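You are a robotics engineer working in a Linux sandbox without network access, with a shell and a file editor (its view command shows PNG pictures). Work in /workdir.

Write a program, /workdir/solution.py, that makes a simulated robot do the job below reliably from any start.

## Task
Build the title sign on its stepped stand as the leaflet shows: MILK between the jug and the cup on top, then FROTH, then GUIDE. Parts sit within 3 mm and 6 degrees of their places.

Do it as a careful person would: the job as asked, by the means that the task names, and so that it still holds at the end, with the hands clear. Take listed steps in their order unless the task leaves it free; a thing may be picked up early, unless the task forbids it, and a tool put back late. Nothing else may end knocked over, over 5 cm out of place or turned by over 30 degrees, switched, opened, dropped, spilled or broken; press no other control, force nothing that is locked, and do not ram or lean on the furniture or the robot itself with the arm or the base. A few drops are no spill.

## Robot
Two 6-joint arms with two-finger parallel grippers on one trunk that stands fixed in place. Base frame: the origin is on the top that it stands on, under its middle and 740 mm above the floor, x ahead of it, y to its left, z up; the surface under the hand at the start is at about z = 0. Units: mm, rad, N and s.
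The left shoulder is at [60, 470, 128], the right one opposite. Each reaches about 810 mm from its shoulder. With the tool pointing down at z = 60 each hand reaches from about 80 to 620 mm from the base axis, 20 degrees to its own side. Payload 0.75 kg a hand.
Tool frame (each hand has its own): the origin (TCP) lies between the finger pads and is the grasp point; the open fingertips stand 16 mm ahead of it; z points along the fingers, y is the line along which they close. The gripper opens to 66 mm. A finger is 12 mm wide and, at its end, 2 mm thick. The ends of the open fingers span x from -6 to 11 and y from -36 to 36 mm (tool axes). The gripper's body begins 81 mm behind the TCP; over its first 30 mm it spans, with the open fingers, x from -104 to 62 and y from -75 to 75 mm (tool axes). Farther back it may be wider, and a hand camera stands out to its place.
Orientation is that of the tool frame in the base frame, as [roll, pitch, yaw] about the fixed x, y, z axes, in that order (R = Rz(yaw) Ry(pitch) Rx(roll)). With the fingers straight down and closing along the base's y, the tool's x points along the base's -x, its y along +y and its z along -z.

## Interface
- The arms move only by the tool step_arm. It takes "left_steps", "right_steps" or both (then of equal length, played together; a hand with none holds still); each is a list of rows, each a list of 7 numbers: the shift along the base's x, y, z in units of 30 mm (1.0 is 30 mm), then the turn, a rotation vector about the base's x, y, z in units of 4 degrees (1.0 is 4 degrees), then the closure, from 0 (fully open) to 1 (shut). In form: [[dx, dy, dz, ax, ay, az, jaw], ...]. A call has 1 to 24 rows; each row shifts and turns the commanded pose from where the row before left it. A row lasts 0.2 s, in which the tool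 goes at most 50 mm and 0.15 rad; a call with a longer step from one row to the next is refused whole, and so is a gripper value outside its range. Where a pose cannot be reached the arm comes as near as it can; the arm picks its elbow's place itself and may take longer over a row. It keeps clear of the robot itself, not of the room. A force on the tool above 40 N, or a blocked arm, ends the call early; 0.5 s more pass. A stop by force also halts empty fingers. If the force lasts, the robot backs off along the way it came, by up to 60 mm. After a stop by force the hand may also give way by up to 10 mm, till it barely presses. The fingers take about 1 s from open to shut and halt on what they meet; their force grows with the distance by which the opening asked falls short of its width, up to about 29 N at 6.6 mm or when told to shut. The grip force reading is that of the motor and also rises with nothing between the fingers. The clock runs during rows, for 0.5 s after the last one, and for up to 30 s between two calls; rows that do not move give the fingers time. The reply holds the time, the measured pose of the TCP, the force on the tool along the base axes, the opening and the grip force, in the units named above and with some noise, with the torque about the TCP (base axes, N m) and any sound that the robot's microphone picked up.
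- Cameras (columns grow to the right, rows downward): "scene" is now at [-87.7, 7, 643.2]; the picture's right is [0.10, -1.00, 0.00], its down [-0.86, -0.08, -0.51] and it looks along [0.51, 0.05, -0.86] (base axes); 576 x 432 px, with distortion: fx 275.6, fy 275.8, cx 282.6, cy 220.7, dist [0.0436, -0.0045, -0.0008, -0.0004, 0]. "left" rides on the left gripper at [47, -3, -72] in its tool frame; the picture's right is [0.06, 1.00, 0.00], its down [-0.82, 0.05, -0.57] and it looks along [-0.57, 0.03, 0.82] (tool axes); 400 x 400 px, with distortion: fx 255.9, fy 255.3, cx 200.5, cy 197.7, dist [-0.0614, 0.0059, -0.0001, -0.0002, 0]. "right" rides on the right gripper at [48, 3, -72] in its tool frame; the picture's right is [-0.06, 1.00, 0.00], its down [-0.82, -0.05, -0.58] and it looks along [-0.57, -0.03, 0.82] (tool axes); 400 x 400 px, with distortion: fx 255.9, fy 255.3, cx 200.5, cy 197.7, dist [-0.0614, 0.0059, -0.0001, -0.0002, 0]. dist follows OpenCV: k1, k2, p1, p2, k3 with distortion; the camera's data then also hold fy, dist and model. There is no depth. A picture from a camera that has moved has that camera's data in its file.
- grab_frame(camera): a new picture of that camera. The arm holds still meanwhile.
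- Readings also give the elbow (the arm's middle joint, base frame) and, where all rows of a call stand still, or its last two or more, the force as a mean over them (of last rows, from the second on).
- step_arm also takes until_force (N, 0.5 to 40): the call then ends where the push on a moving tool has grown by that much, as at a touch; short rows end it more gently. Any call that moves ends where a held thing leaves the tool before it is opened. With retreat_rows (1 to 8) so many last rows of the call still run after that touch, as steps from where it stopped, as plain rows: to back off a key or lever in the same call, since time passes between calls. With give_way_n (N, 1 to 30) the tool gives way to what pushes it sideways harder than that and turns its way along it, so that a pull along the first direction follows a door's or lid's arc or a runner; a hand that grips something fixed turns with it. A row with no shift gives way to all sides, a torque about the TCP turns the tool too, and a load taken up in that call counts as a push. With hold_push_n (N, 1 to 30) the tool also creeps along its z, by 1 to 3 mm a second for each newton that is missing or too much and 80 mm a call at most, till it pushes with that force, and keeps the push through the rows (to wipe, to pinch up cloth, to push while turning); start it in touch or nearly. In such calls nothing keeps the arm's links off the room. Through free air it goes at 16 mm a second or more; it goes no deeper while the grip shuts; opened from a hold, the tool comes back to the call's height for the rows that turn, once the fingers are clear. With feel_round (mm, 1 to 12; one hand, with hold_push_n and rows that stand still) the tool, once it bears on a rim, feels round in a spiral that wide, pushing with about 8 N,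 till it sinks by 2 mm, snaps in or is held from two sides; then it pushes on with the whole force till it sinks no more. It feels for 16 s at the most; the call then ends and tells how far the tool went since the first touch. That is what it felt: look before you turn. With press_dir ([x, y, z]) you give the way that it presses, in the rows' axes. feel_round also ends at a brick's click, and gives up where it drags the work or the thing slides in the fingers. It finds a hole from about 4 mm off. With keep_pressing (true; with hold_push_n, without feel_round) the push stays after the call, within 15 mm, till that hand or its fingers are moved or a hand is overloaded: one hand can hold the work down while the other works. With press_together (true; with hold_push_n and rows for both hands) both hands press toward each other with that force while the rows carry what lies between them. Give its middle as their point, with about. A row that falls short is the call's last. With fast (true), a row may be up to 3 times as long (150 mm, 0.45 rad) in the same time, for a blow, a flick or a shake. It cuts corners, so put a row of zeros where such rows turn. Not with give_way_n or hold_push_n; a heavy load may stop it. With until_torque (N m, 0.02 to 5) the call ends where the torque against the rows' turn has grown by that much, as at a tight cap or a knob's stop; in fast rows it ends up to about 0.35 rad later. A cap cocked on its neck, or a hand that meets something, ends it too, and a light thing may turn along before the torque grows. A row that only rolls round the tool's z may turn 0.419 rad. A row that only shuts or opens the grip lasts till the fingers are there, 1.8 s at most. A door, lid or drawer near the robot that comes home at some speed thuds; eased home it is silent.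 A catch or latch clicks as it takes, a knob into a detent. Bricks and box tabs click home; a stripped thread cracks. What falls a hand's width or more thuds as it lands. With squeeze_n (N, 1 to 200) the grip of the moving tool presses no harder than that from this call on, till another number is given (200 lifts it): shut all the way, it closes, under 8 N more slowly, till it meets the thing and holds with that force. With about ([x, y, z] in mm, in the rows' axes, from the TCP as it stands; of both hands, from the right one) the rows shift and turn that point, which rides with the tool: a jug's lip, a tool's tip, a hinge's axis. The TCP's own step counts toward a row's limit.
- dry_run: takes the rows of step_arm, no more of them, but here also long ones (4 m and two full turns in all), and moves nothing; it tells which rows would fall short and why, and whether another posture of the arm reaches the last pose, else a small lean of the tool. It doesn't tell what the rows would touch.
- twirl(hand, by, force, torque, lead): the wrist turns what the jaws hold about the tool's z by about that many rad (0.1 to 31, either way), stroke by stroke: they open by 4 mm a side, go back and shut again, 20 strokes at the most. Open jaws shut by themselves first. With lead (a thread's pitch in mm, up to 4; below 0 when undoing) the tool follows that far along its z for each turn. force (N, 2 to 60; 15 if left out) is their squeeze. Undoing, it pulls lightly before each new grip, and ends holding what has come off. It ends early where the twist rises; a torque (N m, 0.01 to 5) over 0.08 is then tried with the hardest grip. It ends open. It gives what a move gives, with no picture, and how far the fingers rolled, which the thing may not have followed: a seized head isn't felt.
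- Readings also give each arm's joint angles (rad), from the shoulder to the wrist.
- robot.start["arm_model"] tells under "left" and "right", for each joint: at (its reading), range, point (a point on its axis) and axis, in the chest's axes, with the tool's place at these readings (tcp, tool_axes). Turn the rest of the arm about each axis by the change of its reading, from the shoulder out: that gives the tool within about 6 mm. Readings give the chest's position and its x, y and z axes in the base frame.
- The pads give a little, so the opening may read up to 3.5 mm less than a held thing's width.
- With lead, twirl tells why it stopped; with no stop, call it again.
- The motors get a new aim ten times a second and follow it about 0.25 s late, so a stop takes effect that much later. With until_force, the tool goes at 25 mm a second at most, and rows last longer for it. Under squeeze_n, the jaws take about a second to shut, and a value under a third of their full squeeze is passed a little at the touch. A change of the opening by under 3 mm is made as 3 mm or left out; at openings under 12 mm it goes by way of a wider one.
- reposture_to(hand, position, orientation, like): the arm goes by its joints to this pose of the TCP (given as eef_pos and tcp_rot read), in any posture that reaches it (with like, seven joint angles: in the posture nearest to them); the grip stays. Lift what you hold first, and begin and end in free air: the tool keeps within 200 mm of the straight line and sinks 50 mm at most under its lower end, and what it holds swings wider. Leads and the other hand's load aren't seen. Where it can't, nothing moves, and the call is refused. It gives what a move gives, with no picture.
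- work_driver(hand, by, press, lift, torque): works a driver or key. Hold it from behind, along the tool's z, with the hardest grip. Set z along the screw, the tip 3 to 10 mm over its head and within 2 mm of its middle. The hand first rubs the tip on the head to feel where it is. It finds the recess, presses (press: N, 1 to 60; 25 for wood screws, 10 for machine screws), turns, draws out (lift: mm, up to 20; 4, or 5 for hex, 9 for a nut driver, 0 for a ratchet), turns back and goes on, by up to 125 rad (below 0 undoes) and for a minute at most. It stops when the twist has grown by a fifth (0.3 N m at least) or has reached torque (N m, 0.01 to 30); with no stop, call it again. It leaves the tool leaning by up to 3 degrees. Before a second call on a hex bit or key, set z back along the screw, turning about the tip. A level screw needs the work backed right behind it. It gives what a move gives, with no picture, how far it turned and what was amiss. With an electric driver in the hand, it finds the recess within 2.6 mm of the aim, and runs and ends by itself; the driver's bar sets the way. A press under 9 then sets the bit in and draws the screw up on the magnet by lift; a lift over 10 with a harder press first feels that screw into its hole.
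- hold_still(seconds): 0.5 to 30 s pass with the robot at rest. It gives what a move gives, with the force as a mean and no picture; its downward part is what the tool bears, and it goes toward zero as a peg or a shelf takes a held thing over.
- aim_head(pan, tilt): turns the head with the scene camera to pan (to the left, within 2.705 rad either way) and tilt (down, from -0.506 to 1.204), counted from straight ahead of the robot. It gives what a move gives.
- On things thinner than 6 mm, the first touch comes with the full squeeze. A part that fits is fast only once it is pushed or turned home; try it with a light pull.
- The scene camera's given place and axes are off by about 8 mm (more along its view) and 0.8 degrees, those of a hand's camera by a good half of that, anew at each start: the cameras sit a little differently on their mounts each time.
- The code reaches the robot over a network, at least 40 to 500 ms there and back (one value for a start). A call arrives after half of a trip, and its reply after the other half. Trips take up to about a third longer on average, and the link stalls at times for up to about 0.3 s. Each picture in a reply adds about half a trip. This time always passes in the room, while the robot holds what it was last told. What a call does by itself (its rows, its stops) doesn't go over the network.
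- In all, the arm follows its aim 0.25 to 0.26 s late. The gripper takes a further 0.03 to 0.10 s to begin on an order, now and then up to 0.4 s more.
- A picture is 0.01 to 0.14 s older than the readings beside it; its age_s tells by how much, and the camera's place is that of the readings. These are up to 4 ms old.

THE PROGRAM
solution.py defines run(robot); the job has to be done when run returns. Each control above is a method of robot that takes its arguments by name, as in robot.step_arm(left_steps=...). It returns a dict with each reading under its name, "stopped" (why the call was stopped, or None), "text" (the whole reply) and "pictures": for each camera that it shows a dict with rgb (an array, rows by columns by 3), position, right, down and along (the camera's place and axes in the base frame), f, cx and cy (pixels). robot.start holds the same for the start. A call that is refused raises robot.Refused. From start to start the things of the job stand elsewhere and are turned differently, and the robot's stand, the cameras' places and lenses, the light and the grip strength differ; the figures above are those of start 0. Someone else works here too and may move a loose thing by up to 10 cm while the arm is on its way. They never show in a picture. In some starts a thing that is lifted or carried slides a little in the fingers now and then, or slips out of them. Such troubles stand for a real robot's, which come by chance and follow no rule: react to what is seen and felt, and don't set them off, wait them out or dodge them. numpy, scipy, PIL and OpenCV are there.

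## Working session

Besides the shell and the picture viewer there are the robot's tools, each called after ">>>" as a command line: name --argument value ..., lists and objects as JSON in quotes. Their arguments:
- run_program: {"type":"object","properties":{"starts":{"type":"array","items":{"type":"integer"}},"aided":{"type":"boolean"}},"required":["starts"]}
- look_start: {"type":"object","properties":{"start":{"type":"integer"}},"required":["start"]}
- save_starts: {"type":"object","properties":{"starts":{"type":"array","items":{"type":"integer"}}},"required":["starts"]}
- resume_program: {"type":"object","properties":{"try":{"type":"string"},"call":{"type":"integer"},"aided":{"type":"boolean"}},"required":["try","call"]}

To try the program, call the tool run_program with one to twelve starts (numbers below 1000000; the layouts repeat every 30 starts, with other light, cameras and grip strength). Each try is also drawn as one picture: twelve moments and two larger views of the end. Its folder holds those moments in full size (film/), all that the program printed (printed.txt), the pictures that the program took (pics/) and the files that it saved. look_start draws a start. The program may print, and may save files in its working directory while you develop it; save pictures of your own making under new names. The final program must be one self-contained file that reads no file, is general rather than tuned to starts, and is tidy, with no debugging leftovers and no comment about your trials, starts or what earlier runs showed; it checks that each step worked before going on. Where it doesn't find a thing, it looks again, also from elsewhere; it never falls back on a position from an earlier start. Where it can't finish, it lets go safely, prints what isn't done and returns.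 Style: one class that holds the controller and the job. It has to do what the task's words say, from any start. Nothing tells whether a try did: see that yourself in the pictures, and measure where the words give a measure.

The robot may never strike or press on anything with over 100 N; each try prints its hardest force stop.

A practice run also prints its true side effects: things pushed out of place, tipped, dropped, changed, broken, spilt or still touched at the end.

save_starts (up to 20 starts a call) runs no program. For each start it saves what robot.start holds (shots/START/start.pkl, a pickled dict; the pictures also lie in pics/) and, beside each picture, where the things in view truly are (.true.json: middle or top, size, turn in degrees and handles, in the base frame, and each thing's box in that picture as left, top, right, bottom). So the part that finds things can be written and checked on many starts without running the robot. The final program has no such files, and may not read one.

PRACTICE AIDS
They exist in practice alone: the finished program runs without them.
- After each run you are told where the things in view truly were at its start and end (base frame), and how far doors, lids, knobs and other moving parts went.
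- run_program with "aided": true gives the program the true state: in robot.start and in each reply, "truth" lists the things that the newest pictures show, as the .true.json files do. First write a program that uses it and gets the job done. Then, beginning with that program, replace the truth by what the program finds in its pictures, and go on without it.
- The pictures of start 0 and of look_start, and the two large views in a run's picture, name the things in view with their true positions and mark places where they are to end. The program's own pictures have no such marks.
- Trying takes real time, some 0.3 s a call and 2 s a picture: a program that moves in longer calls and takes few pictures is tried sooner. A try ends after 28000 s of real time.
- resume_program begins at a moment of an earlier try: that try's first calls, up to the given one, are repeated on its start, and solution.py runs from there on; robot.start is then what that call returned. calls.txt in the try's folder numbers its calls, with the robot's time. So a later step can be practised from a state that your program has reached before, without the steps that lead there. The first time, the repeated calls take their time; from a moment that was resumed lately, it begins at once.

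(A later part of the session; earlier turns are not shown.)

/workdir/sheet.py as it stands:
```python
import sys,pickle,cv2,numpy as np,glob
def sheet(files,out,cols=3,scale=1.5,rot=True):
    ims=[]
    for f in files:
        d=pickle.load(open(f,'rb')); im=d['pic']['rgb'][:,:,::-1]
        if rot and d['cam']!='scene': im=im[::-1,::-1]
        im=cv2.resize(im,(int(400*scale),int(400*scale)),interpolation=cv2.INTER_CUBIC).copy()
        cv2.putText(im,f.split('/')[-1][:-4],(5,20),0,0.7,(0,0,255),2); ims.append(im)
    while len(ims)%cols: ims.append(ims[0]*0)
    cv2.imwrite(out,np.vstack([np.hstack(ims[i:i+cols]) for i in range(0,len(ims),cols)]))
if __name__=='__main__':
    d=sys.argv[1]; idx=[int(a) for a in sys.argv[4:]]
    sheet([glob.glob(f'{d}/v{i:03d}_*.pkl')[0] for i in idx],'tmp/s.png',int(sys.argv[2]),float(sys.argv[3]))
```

View /workdir/tmp/s1.png

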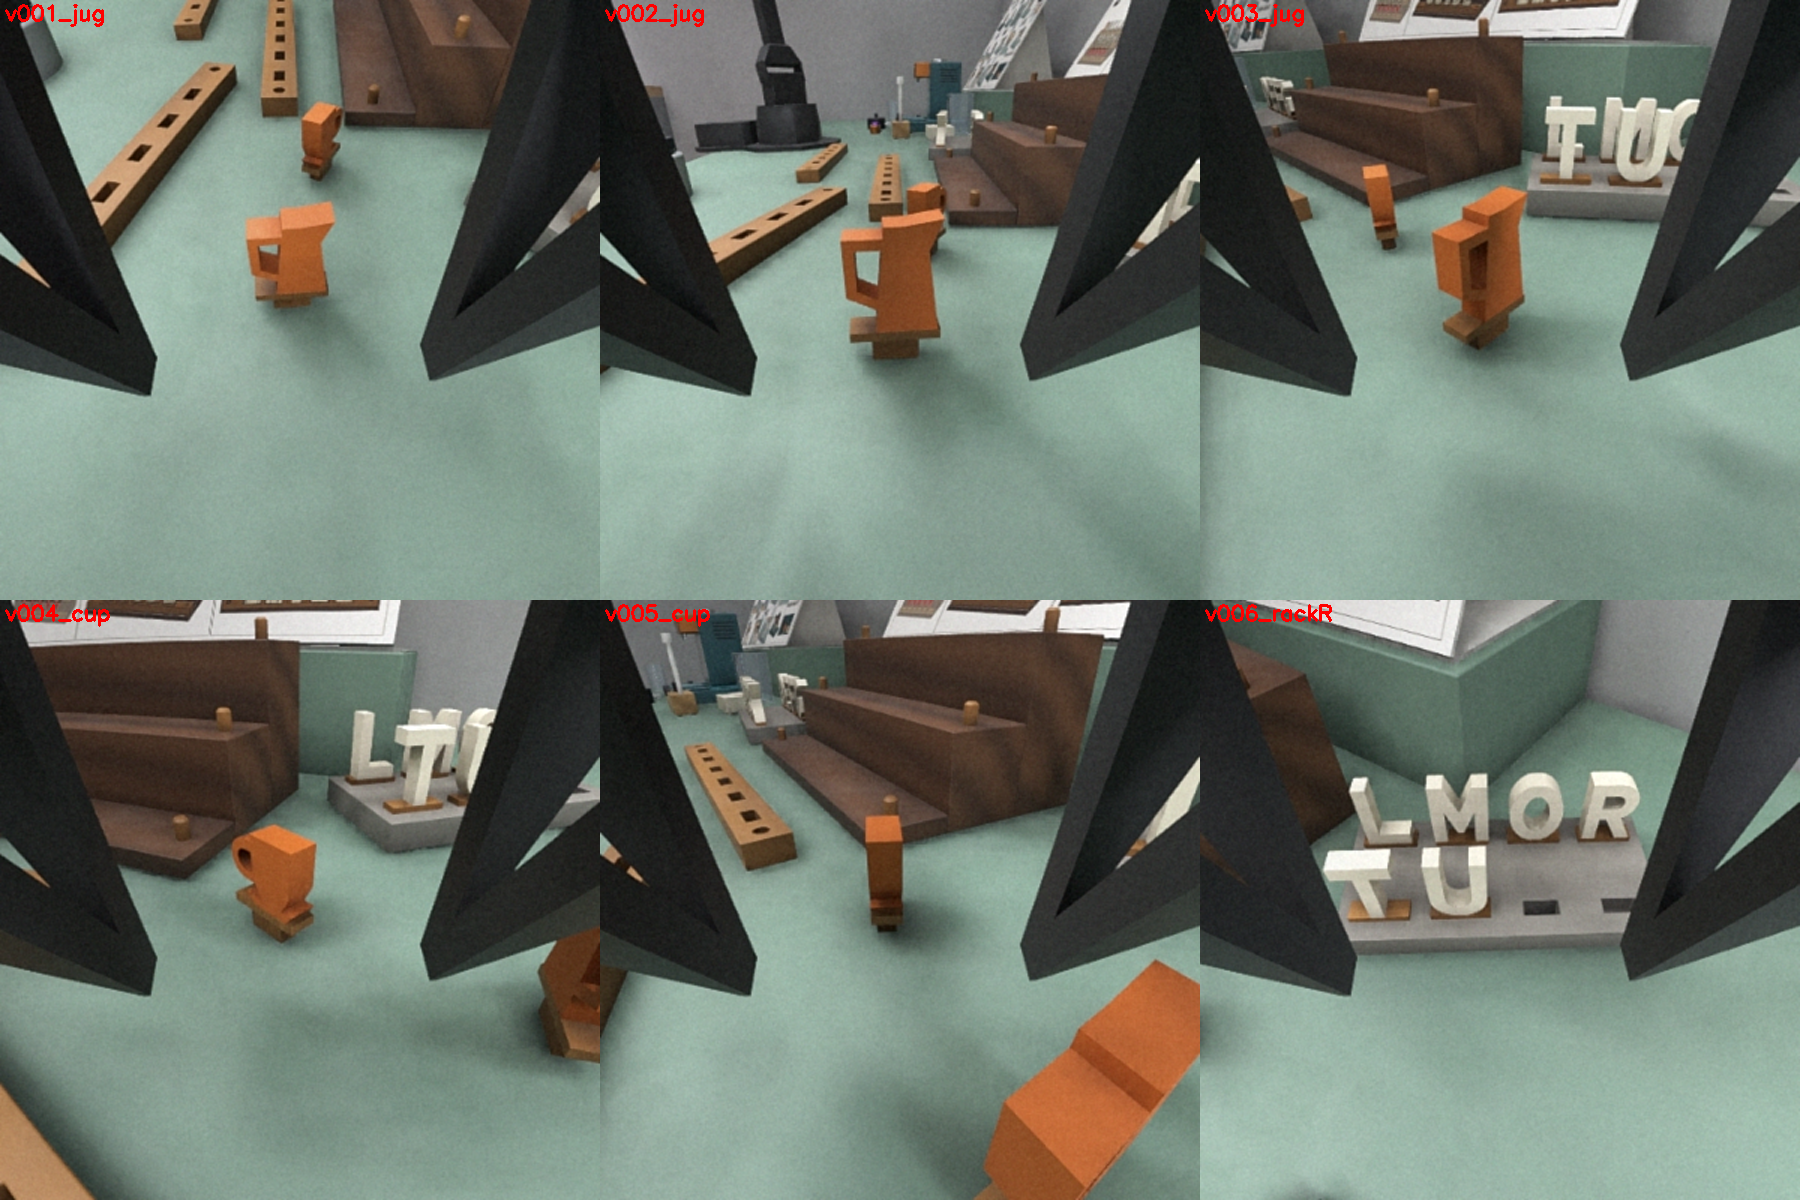

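View /workdir/tmp/s2.png

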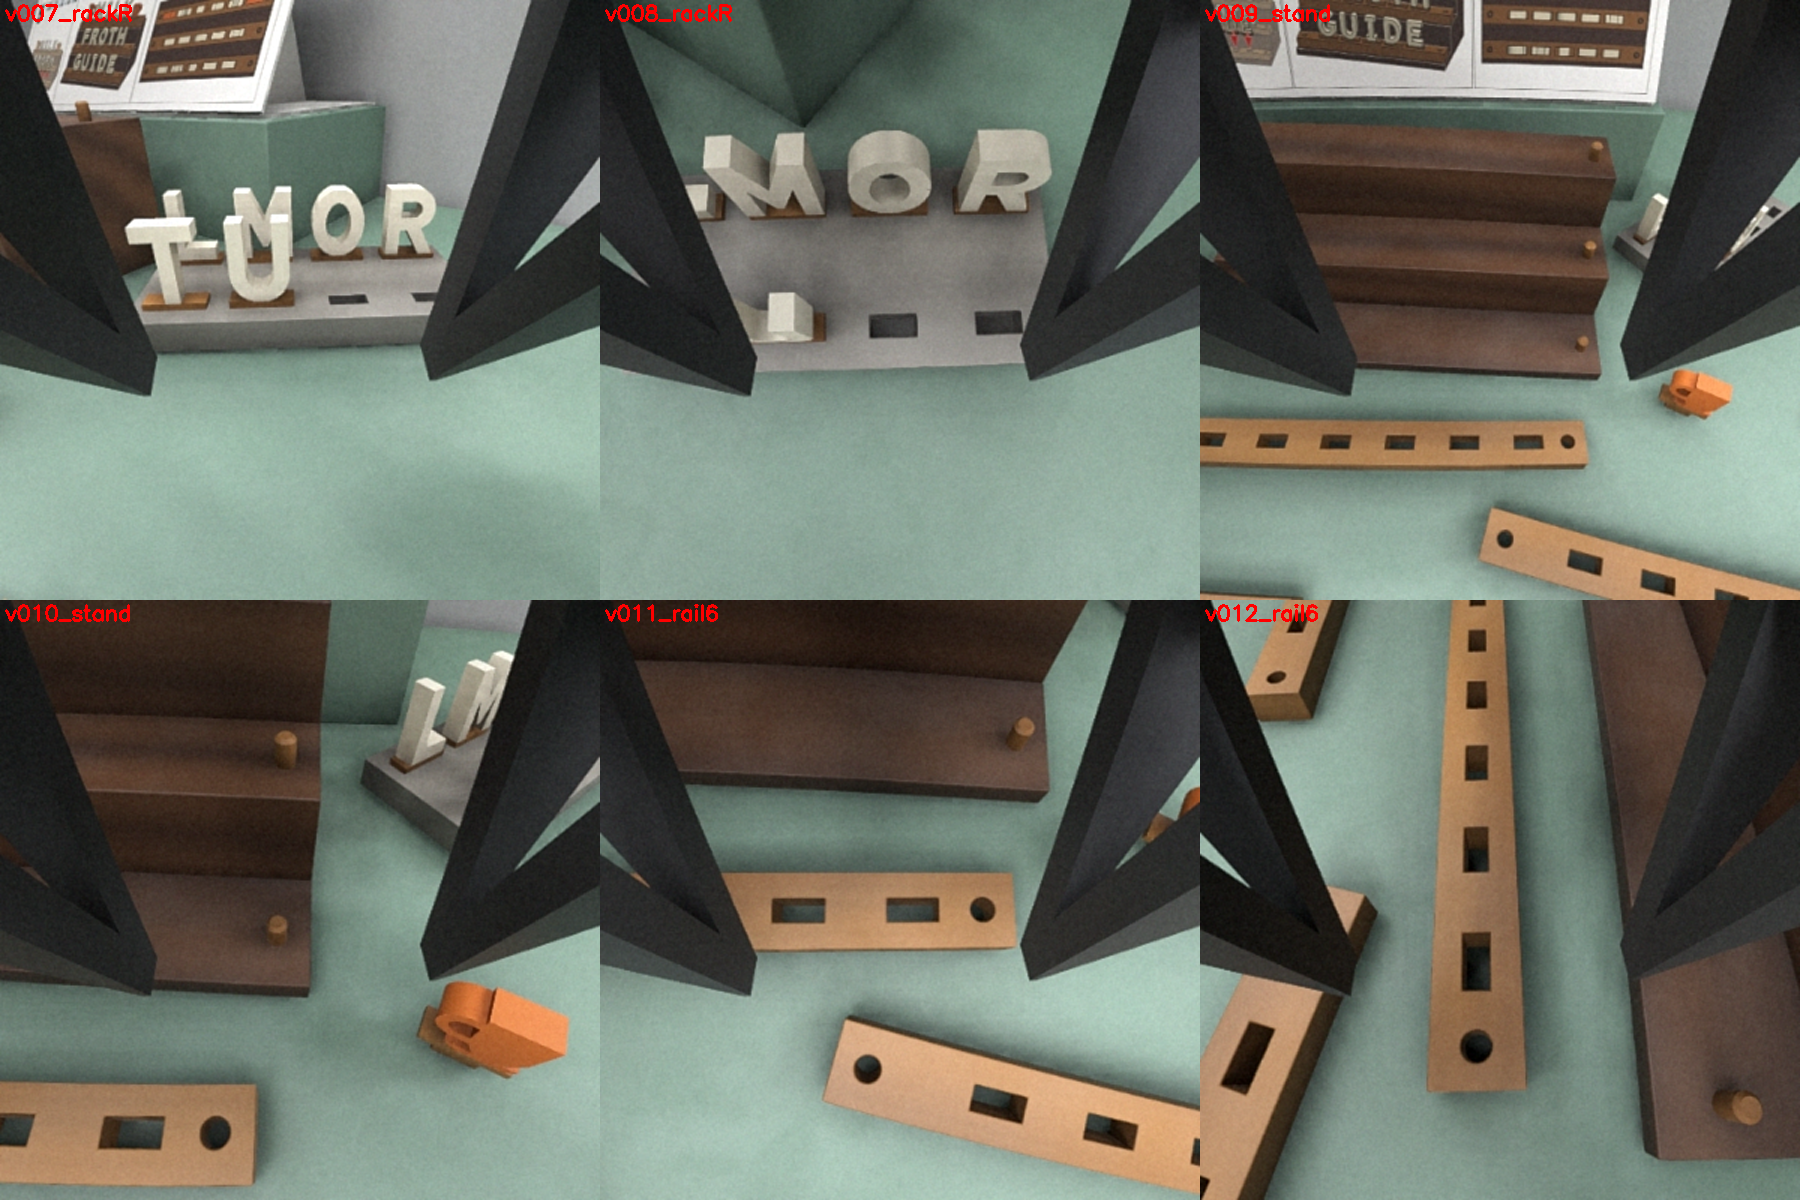

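View /workdir/tmp/s.png

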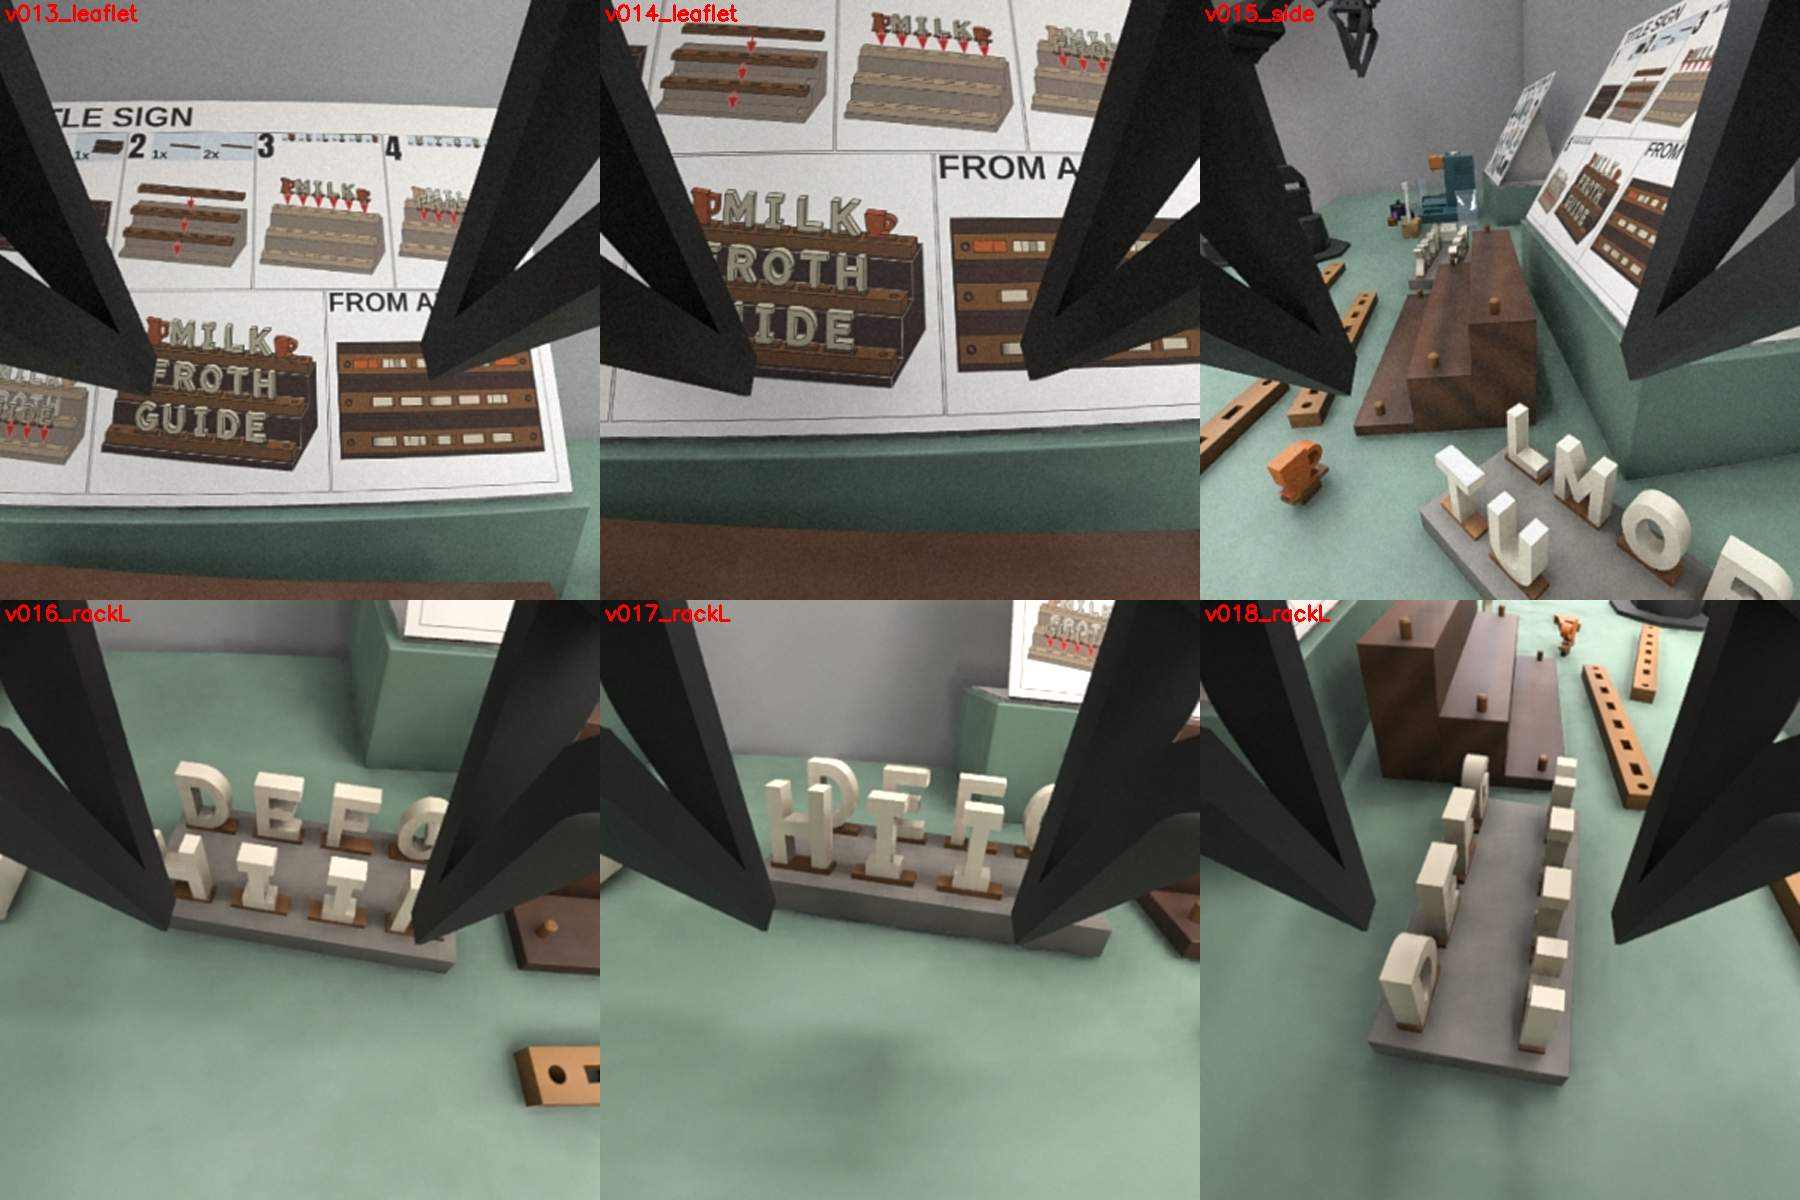

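```bash
cd /workdir; python3 -c "
import pickle,cv2,numpy as np,glob
def g(i):
    d=pickle.load(open(glob.glob(f'runs/005_start0/v{i:03d}_*')[0],'rb')); return d['pic']['rgb'][::-1,::-1,::-1]
def c(i,x,y,w,h,s): return cv2.resize(g(i)[y:y+h,x:x+w],None,fx=s,fy=s,interpolation=cv2.INTER_CUBIC)
a=np.hstack([c(14,50,110,160,80,6),c(13,80,200,160,80,6)[:,:720]])
b=np.hstack([c(2,150,130,93,120,6)[:, :558],c(4,140,135,93,120,6),c(10,150,60,94,120,6)])
cv2.imwrite('tmp/a.png',np.vstack([a,b]))
"
```

```text
(no output)
```

View /workdir/tmp/a.png

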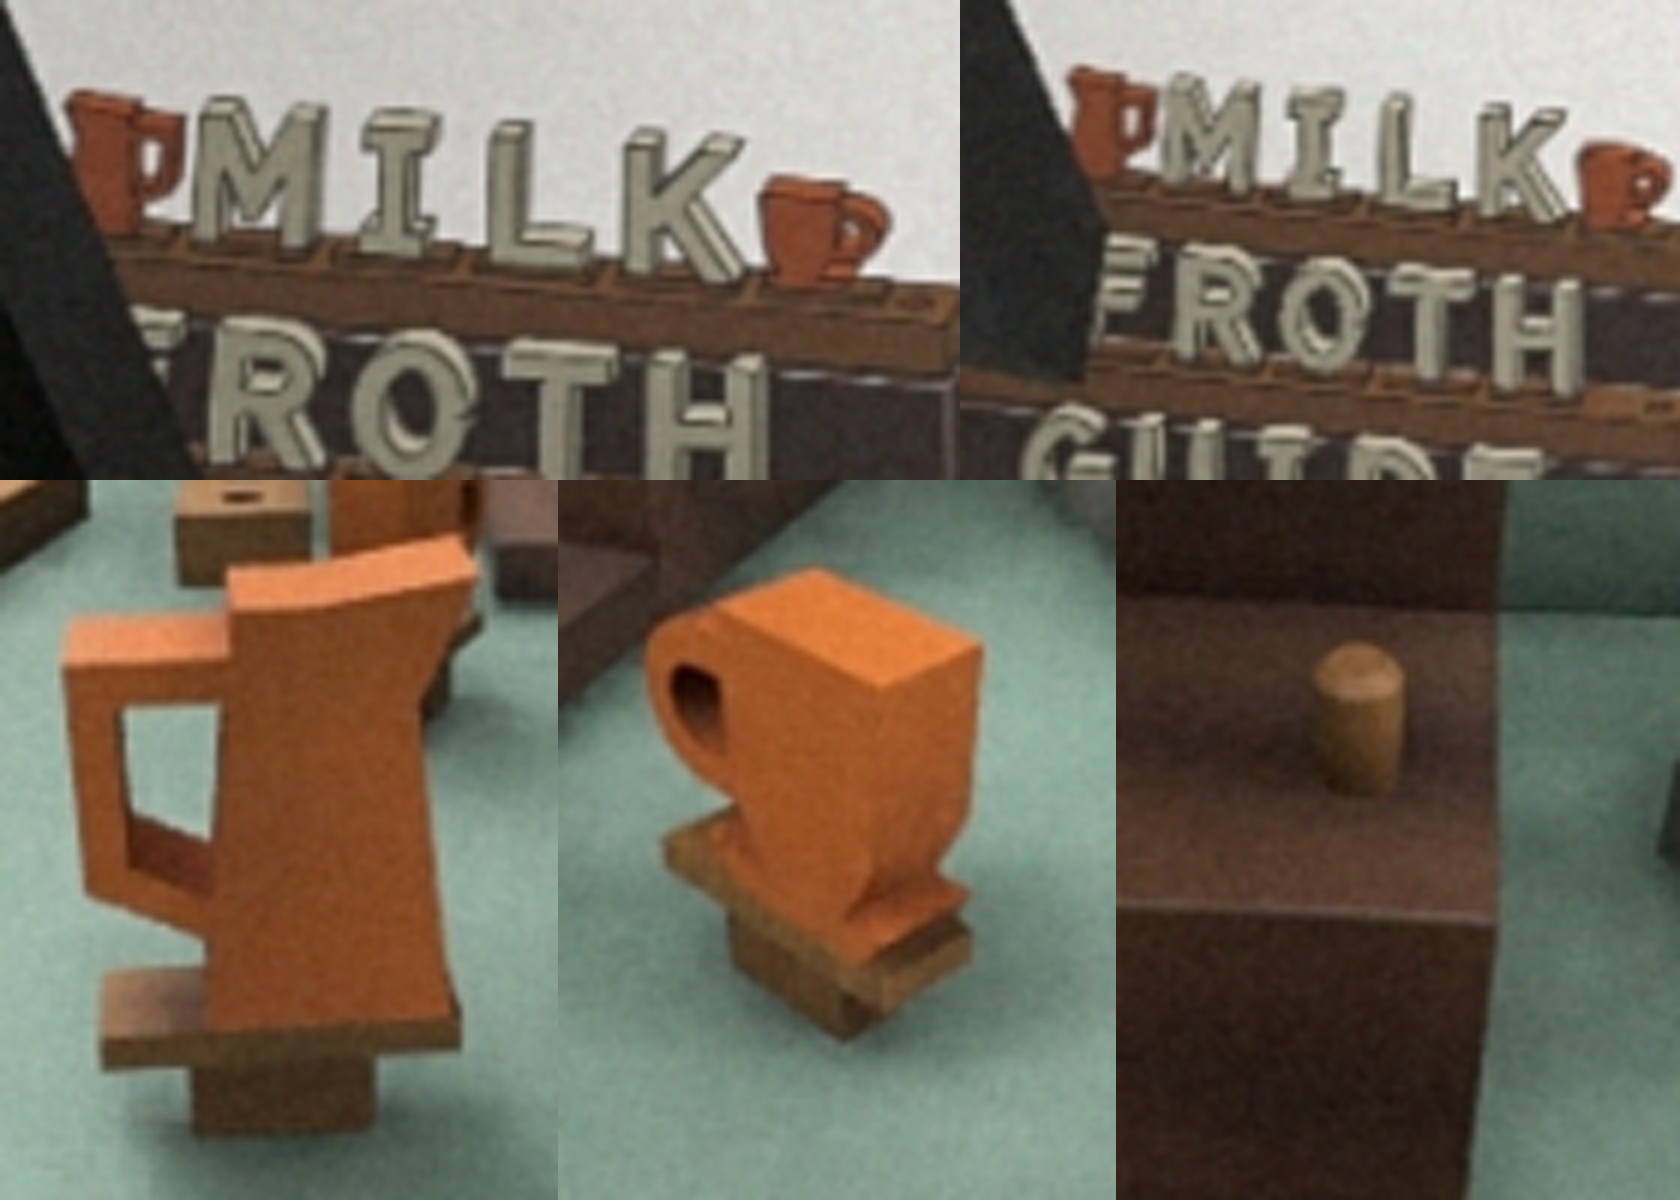

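```bash
cd /workdir
cat > vis.py <<'EOF'
import numpy as np, cv2
from types import SimpleNamespace as NS
from scipy.spatial.transform import Rotation

def unit(v): return v/np.maximum(np.linalg.norm(v,axis=-1,keepdims=True),1e-9)
def rot(v): return cv2.Rodrigues(np.asarray(v,float))[0]
def rotvec(R): return Rotation.from_matrix(R).as_rotvec()
def frame(p=(0,0,0),R=None):
    T=np.eye(4); T[:3,3]=p
    if R is not None: T[:3,:3]=R
    return T
def level(x,y,z,yaw): return frame((x,y,z),rot((0,0,np.radians(yaw))))
def inv(T): return frame(-T[:3,:3].T@T[:3,3],T[:3,:3].T)
def apply(T,P): return np.asarray(P)@T[:3,:3].T+T[:3,3]
def nudge(T,d): return frame(T[:3,3]+d[:3],rot(d[3:])@T[:3,:3])
def gap(A,B): return np.r_[A[:3,3]-B[:3,3],rotvec(A[:3,:3]@B[:3,:3].T)]
def rect(u,v,w,h): return [(u-w/2,v-h/2),(u+w/2,v-h/2),(u+w/2,v+h/2),(u-w/2,v+h/2)]
def arc(u,v,a,b,start=0,end=360,n=16):
    t=np.radians(np.linspace(start,end,n,endpoint=abs(end-start)<360))
    return list(zip(u+a*np.cos(t),v+b*np.sin(t)))

AXES={'x':np.array([[0,1,0],[0,0,1],[1,0,0.]]),'y':np.array([[1,0,0],[0,0,1],[0,1,0.]]),'z':np.eye(3)}
def prism(loops,axis,lo,hi,colour):
    rings=[]
    for i,loop in enumerate(loops):
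        a=np.array(loop,float); b=np.roll(a,-1,0)
        ccw=np.sum(a[:,0]*b[:,1]-a[:,1]*b[:,0])>0
        rings.append(a if ccw==(i==0) else a[::-1])
    a=np.vstack(rings); b=np.vstack([np.roll(r,-1,0) for r in rings])
    return NS(rings=rings,a=a,b=b,lo=lo,hi=hi,axes=AXES[axis],colour=colour,
              low=np.r_[a.min(0),lo],high=np.r_[a.max(0),hi])

def shape(prisms,spacing):
    """edge samples: point, tangent, two face normals, kind (0 sharp convex,1 concave,2 smooth), prism no"""
    rows=[]; edge=0
    def add(p,q,n1,n2,kind,k,pr):
        nonlocal edge
        L=np.linalg.norm(q-p); n=max(1,int(round(L/spacing-0.01)))
        for t in (np.arange(n)+.5)/n:
            rows.append(np.r_[(p+t*(q-p))@pr.axes,(q-p)/L@pr.axes,n1@pr.axes,n2@pr.axes,kind,k,edge,L/n,t])
        edge+=1
    for k,pr in enumerate(prisms):
        for ring in pr.rings:
            d=unit(np.roll(ring,-1,0)-ring); nrm=np.c_[d[:,1],-d[:,0],np.zeros(len(d))]
            for i in range(len(ring)):
                p,q=ring[i],ring[(i+1)%len(ring)]
                for w,s in((pr.lo,-1),(pr.hi,1)):
                    add(np.r_[p,w],np.r_[q,w],nrm[i],np.array([0,0,s]),0,k,pr)
                convex=d[i-1,0]*d[i,1]-d[i-1,1]*d[i,0]>0
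                smooth=d[i-1]@d[i]>0.85
                if convex or not smooth:
                    add(np.r_[p,pr.lo],np.r_[p,pr.hi],nrm[i-1],nrm[i],2 if smooth else 0 if convex else 1,k,pr)
    r=np.array(rows)
    return NS(prisms=prisms,P=r[:,0:3],T=r[:,3:6],n1=r[:,6:9],n2=r[:,9:12],kind=r[:,12].astype(int),part=r[:,13].astype(int),edge=r[:,14].astype(int),span=r[:,15],t=r[:,16])

def inside(pr,q):
    a,b=pr.a,pr.b
    cross=(a[:,1]>q[:,1:2])!=(b[:,1]>q[:,1:2])
    x=a[:,0]+(q[:,1:2]-a[:,1])*(b[:,0]-a[:,0])/np.where(b[:,1]==a[:,1],1e-9,b[:,1]-a[:,1])
    return (cross&(q[:,0:1]<x)).sum(1)%2==1

def hidden(eye,P,bodies,trim=0.8):
    """which of the points P are behind any body"""
    out=np.zeros(len(P),bool)
    ends=P+unit(eye-P)*trim
    for body in bodies:
        back=inv(body.pose); e0=apply(back,eye); Q0=apply(back,ends)
        for pr in body.shape.prisms:
            e=pr.axes@e0; d=Q0@pr.axes.T-e
            d=np.where(np.abs(d)<1e-9,1e-9,d)
            ta,tb=(pr.low+.02-e)/d,(pr.high-.02-e)/d
            t0=np.maximum(np.minimum(ta,tb).max(1),0); t1=np.minimum(np.maximum(ta,tb).min(1),1)
            i=np.flatnonzero((t0<t1)&~out)
            if not len(i): continue
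            p=e[:2]+t0[i,None]*d[i,:2]; r=(t1-t0)[i,None]*d[i,:2]
            s=pr.b-pr.a; ax=pr.a[:,0]-p[:,0:1]; ay=pr.a[:,1]-p[:,1:2]
            den=r[:,0:1]*s[:,1]-r[:,1:2]*s[:,0]; den=np.where(np.abs(den)<1e-12,1e-12,den)
            t=(ax*s[:,1]-ay*s[:,0])/den; u=(ax*r[:,1:2]-ay*r[:,0:1])/den
            out[i]=((t>0)&(t<1)&(u>=0)&(u<=1)).any(1)|inside(pr,p+r/2)
    return out

def make_view(pic):
    pose=frame(pic['position'],Rotation.from_matrix(np.array([pic['right'],pic['down'],pic['along']]).T).as_matrix())
    return NS(pose=pose,read=pose.copy(),rgb=pic['rgb'],img=pic['rgb'].astype(np.float32),f=np.array([pic['f'],pic['fy']]),c=np.array([pic['cx'],pic['cy']]),
              dist=np.array(pic['dist'],float),size=np.array(pic['rgb'].shape[1::-1]),mask=None)

def project(view,P,pose=None):
    Q=apply(inv(view.pose if pose is None else pose),P)
    z=np.maximum(Q[...,2],1.); x,y=Q[...,0]/z,Q[...,1]/z
    k1,k2,p1,p2,_=view.dist
    r2=np.minimum(x*x+y*y,2.5); k=1+r2*(k1+k2*r2)
    return np.stack([x*k+2*p1*x*y+p2*(r2+2*x*x),y*k+2*p2*x*y+p1*(r2+2*y*y)],-1)*view.f+view.c, Q[...,2]

def rays(view,uv):
    K=np.array([[view.f[0],0,view.c[0]],[0,view.f[1],view.c[1]],[0,0,1]])
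    xy=cv2.undistortPoints(np.array(uv,float).reshape(-1,1,2),K,view.dist).reshape(-1,2)
    return np.c_[xy,np.ones(len(xy))]@view.pose[:3,:3].T
def on_plane(view,uv,z):
    d=rays(view,uv); e=view.pose[:3,3]
    return e+d*((z-e[2])/np.minimum(d[:,2],-1e-3))[:,None]

def visible(view,body,others,margin=4):
    s=body.shape; eye=view.pose[:3,3]
    v=unit(apply(inv(body.pose),eye)-s.P)
    f1,f2=(s.n1*v).sum(1),(s.n2*v).sum(1)
    ok=np.where(s.kind==0,(f1>0.02)|(f2>0.02),np.where(s.kind==1,(f1>0.02)&(f2>0.02),f1*f2<0))
    P=apply(body.pose,s.P); uv,z=project(view,P)
    ok&=(z>15)&(uv>margin).all(1)&(uv<view.size-1-margin).all(1)
    i=np.flatnonzero(ok)
    if view.mask is not None: i=i[view.mask[uv[i,1].round().astype(int),uv[i,0].round().astype(int)]==0]
    i=i[~hidden(eye,P[i],others)]
    t=project(view,P[i]+0.5*s.T[i]@body.pose[:3,:3].T)[0]-uv[i]
    length=2*np.linalg.norm(t,axis=1)*s.span[i]; t=unit(t)
    return NS(i=i,uv=uv[i],n=np.c_[-t[:,1],t[:,0]],length=length,outline=(f1*f2<0)[i])

def profiles(view,uv,n,reach,img=None):
    s=np.arange(-reach-1.5,reach+1.51,0.5); t=np.c_[n[:,1],-n[:,0]]
    xy=(uv[:,None,None]+s[None,:,None,None]*n[:,None,None]+np.array([-1.,0,1])[None,None,:,None]*t[:,None,None]).astype(np.float32)
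    xy=xy.reshape(len(uv),-1,2)
    p=cv2.remap(view.img if img is None else img,xy[...,0],xy[...,1],cv2.INTER_CUBIC,borderMode=cv2.BORDER_REPLICATE)
    p=p.reshape(len(uv),len(s),3,-1).mean(2)
    g=(p[:,4:]+p[:,3:-1]-p[:,1:-3]-p[:,:-4])/3
    return s[2:-2],np.linalg.norm(g,axis=2)

def find_edges(view,uv,n,reach,keep=3):
    s,g=profiles(view,uv,n,reach)
    a,b,c=g[:,:-2],g[:,1:-1],g[:,2:]
    peak=np.where((b>=a)&(b>c),b,0)
    at=s[1:-1]+0.25*(a-c)/np.minimum(a-2*b+c,-1e-6)
    best=np.argsort(-peak,1)[:,:keep]
    return np.take_along_axis(at,best,1),np.take_along_axis(peak,best,1)

def draw(view,bodies,scale=3,crop=None,flip=True,others=None):
    im=cv2.resize(view.rgb[:,:,::-1].copy(),None,fx=scale,fy=scale,interpolation=cv2.INTER_CUBIC)
    for b in bodies:
        e=visible(view,b,others or bodies)
        for p in e.uv:
            cv2.circle(im,tuple(int(x) for x in np.round(((p+.5)*scale-.5)*4)),3,(0,0,255) if not getattr(b,'held',0) else (255,0,255),-1,cv2.LINE_AA,2)
    if flip and view.size[0]==400: im=im[::-1,::-1]
    if crop: im=im[int(crop[1]*scale):int((crop[1]+crop[3])*scale),int(crop[0]*scale):int((crop[0]+crop[2])*scale)]
    return np.ascontiguousarray(im)
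EOF
cat > t1.py <<'EOF'
from vis import *
import pickle,glob,json
def load(run,i):
    d=pickle.load(open(glob.glob(f'runs/{run}/v{i:03d}_*')[0],'rb')); v=make_view(d['pic']); v.d=d; return v
def stand(px=128,pr=4,ph=13,z0=10,z1=64,z2=118,py=0):
    pr_=[prism([[(-78,0),(78,0),(78,z2),(26,z2),(26,z1),(-26,z1),(-26,z0),(-78,z0)]],'x',-142,142,'brown')]
    for y,z in((-52,z0),(0,z1),(52,z2)):
        for x in(-px,px): pr_.append(prism([arc(x,y+py,pr,pr)],'z',z,z+ph,'tan'))
    return shape(pr_,5)
def rail(n,pitch=42,w=19,h=9,px=128,r=4.5):
    return shape([prism([rect(0,0,280,28)]+[rect((i-(n-1)/2)*pitch,0,w,h) for i in range(n)]+[arc(x,0,r,r) for x in(-px,px)],'z',0,16,'tan')],3)
if __name__=='__main__':
    B=[NS(shape=stand(),pose=level(400,3,0,-94)),NS(shape=rail(6),pose=level(267,27,0,-91)),NS(shape=rail(5),pose=level(174,-181,0,73)),NS(shape=rail(5),pose=level(175,196,0,-92))]
    ims=[draw(load('005_start0',i),B,1.5) for i in(1,9,10,11,12,18)]
    cv2.imwrite('tmp/a.png',np.vstack([np.hstack(ims[:3]),np.hstack(ims[3:])]))
EOF
python3 t1.py
```

```text
(no output)
```

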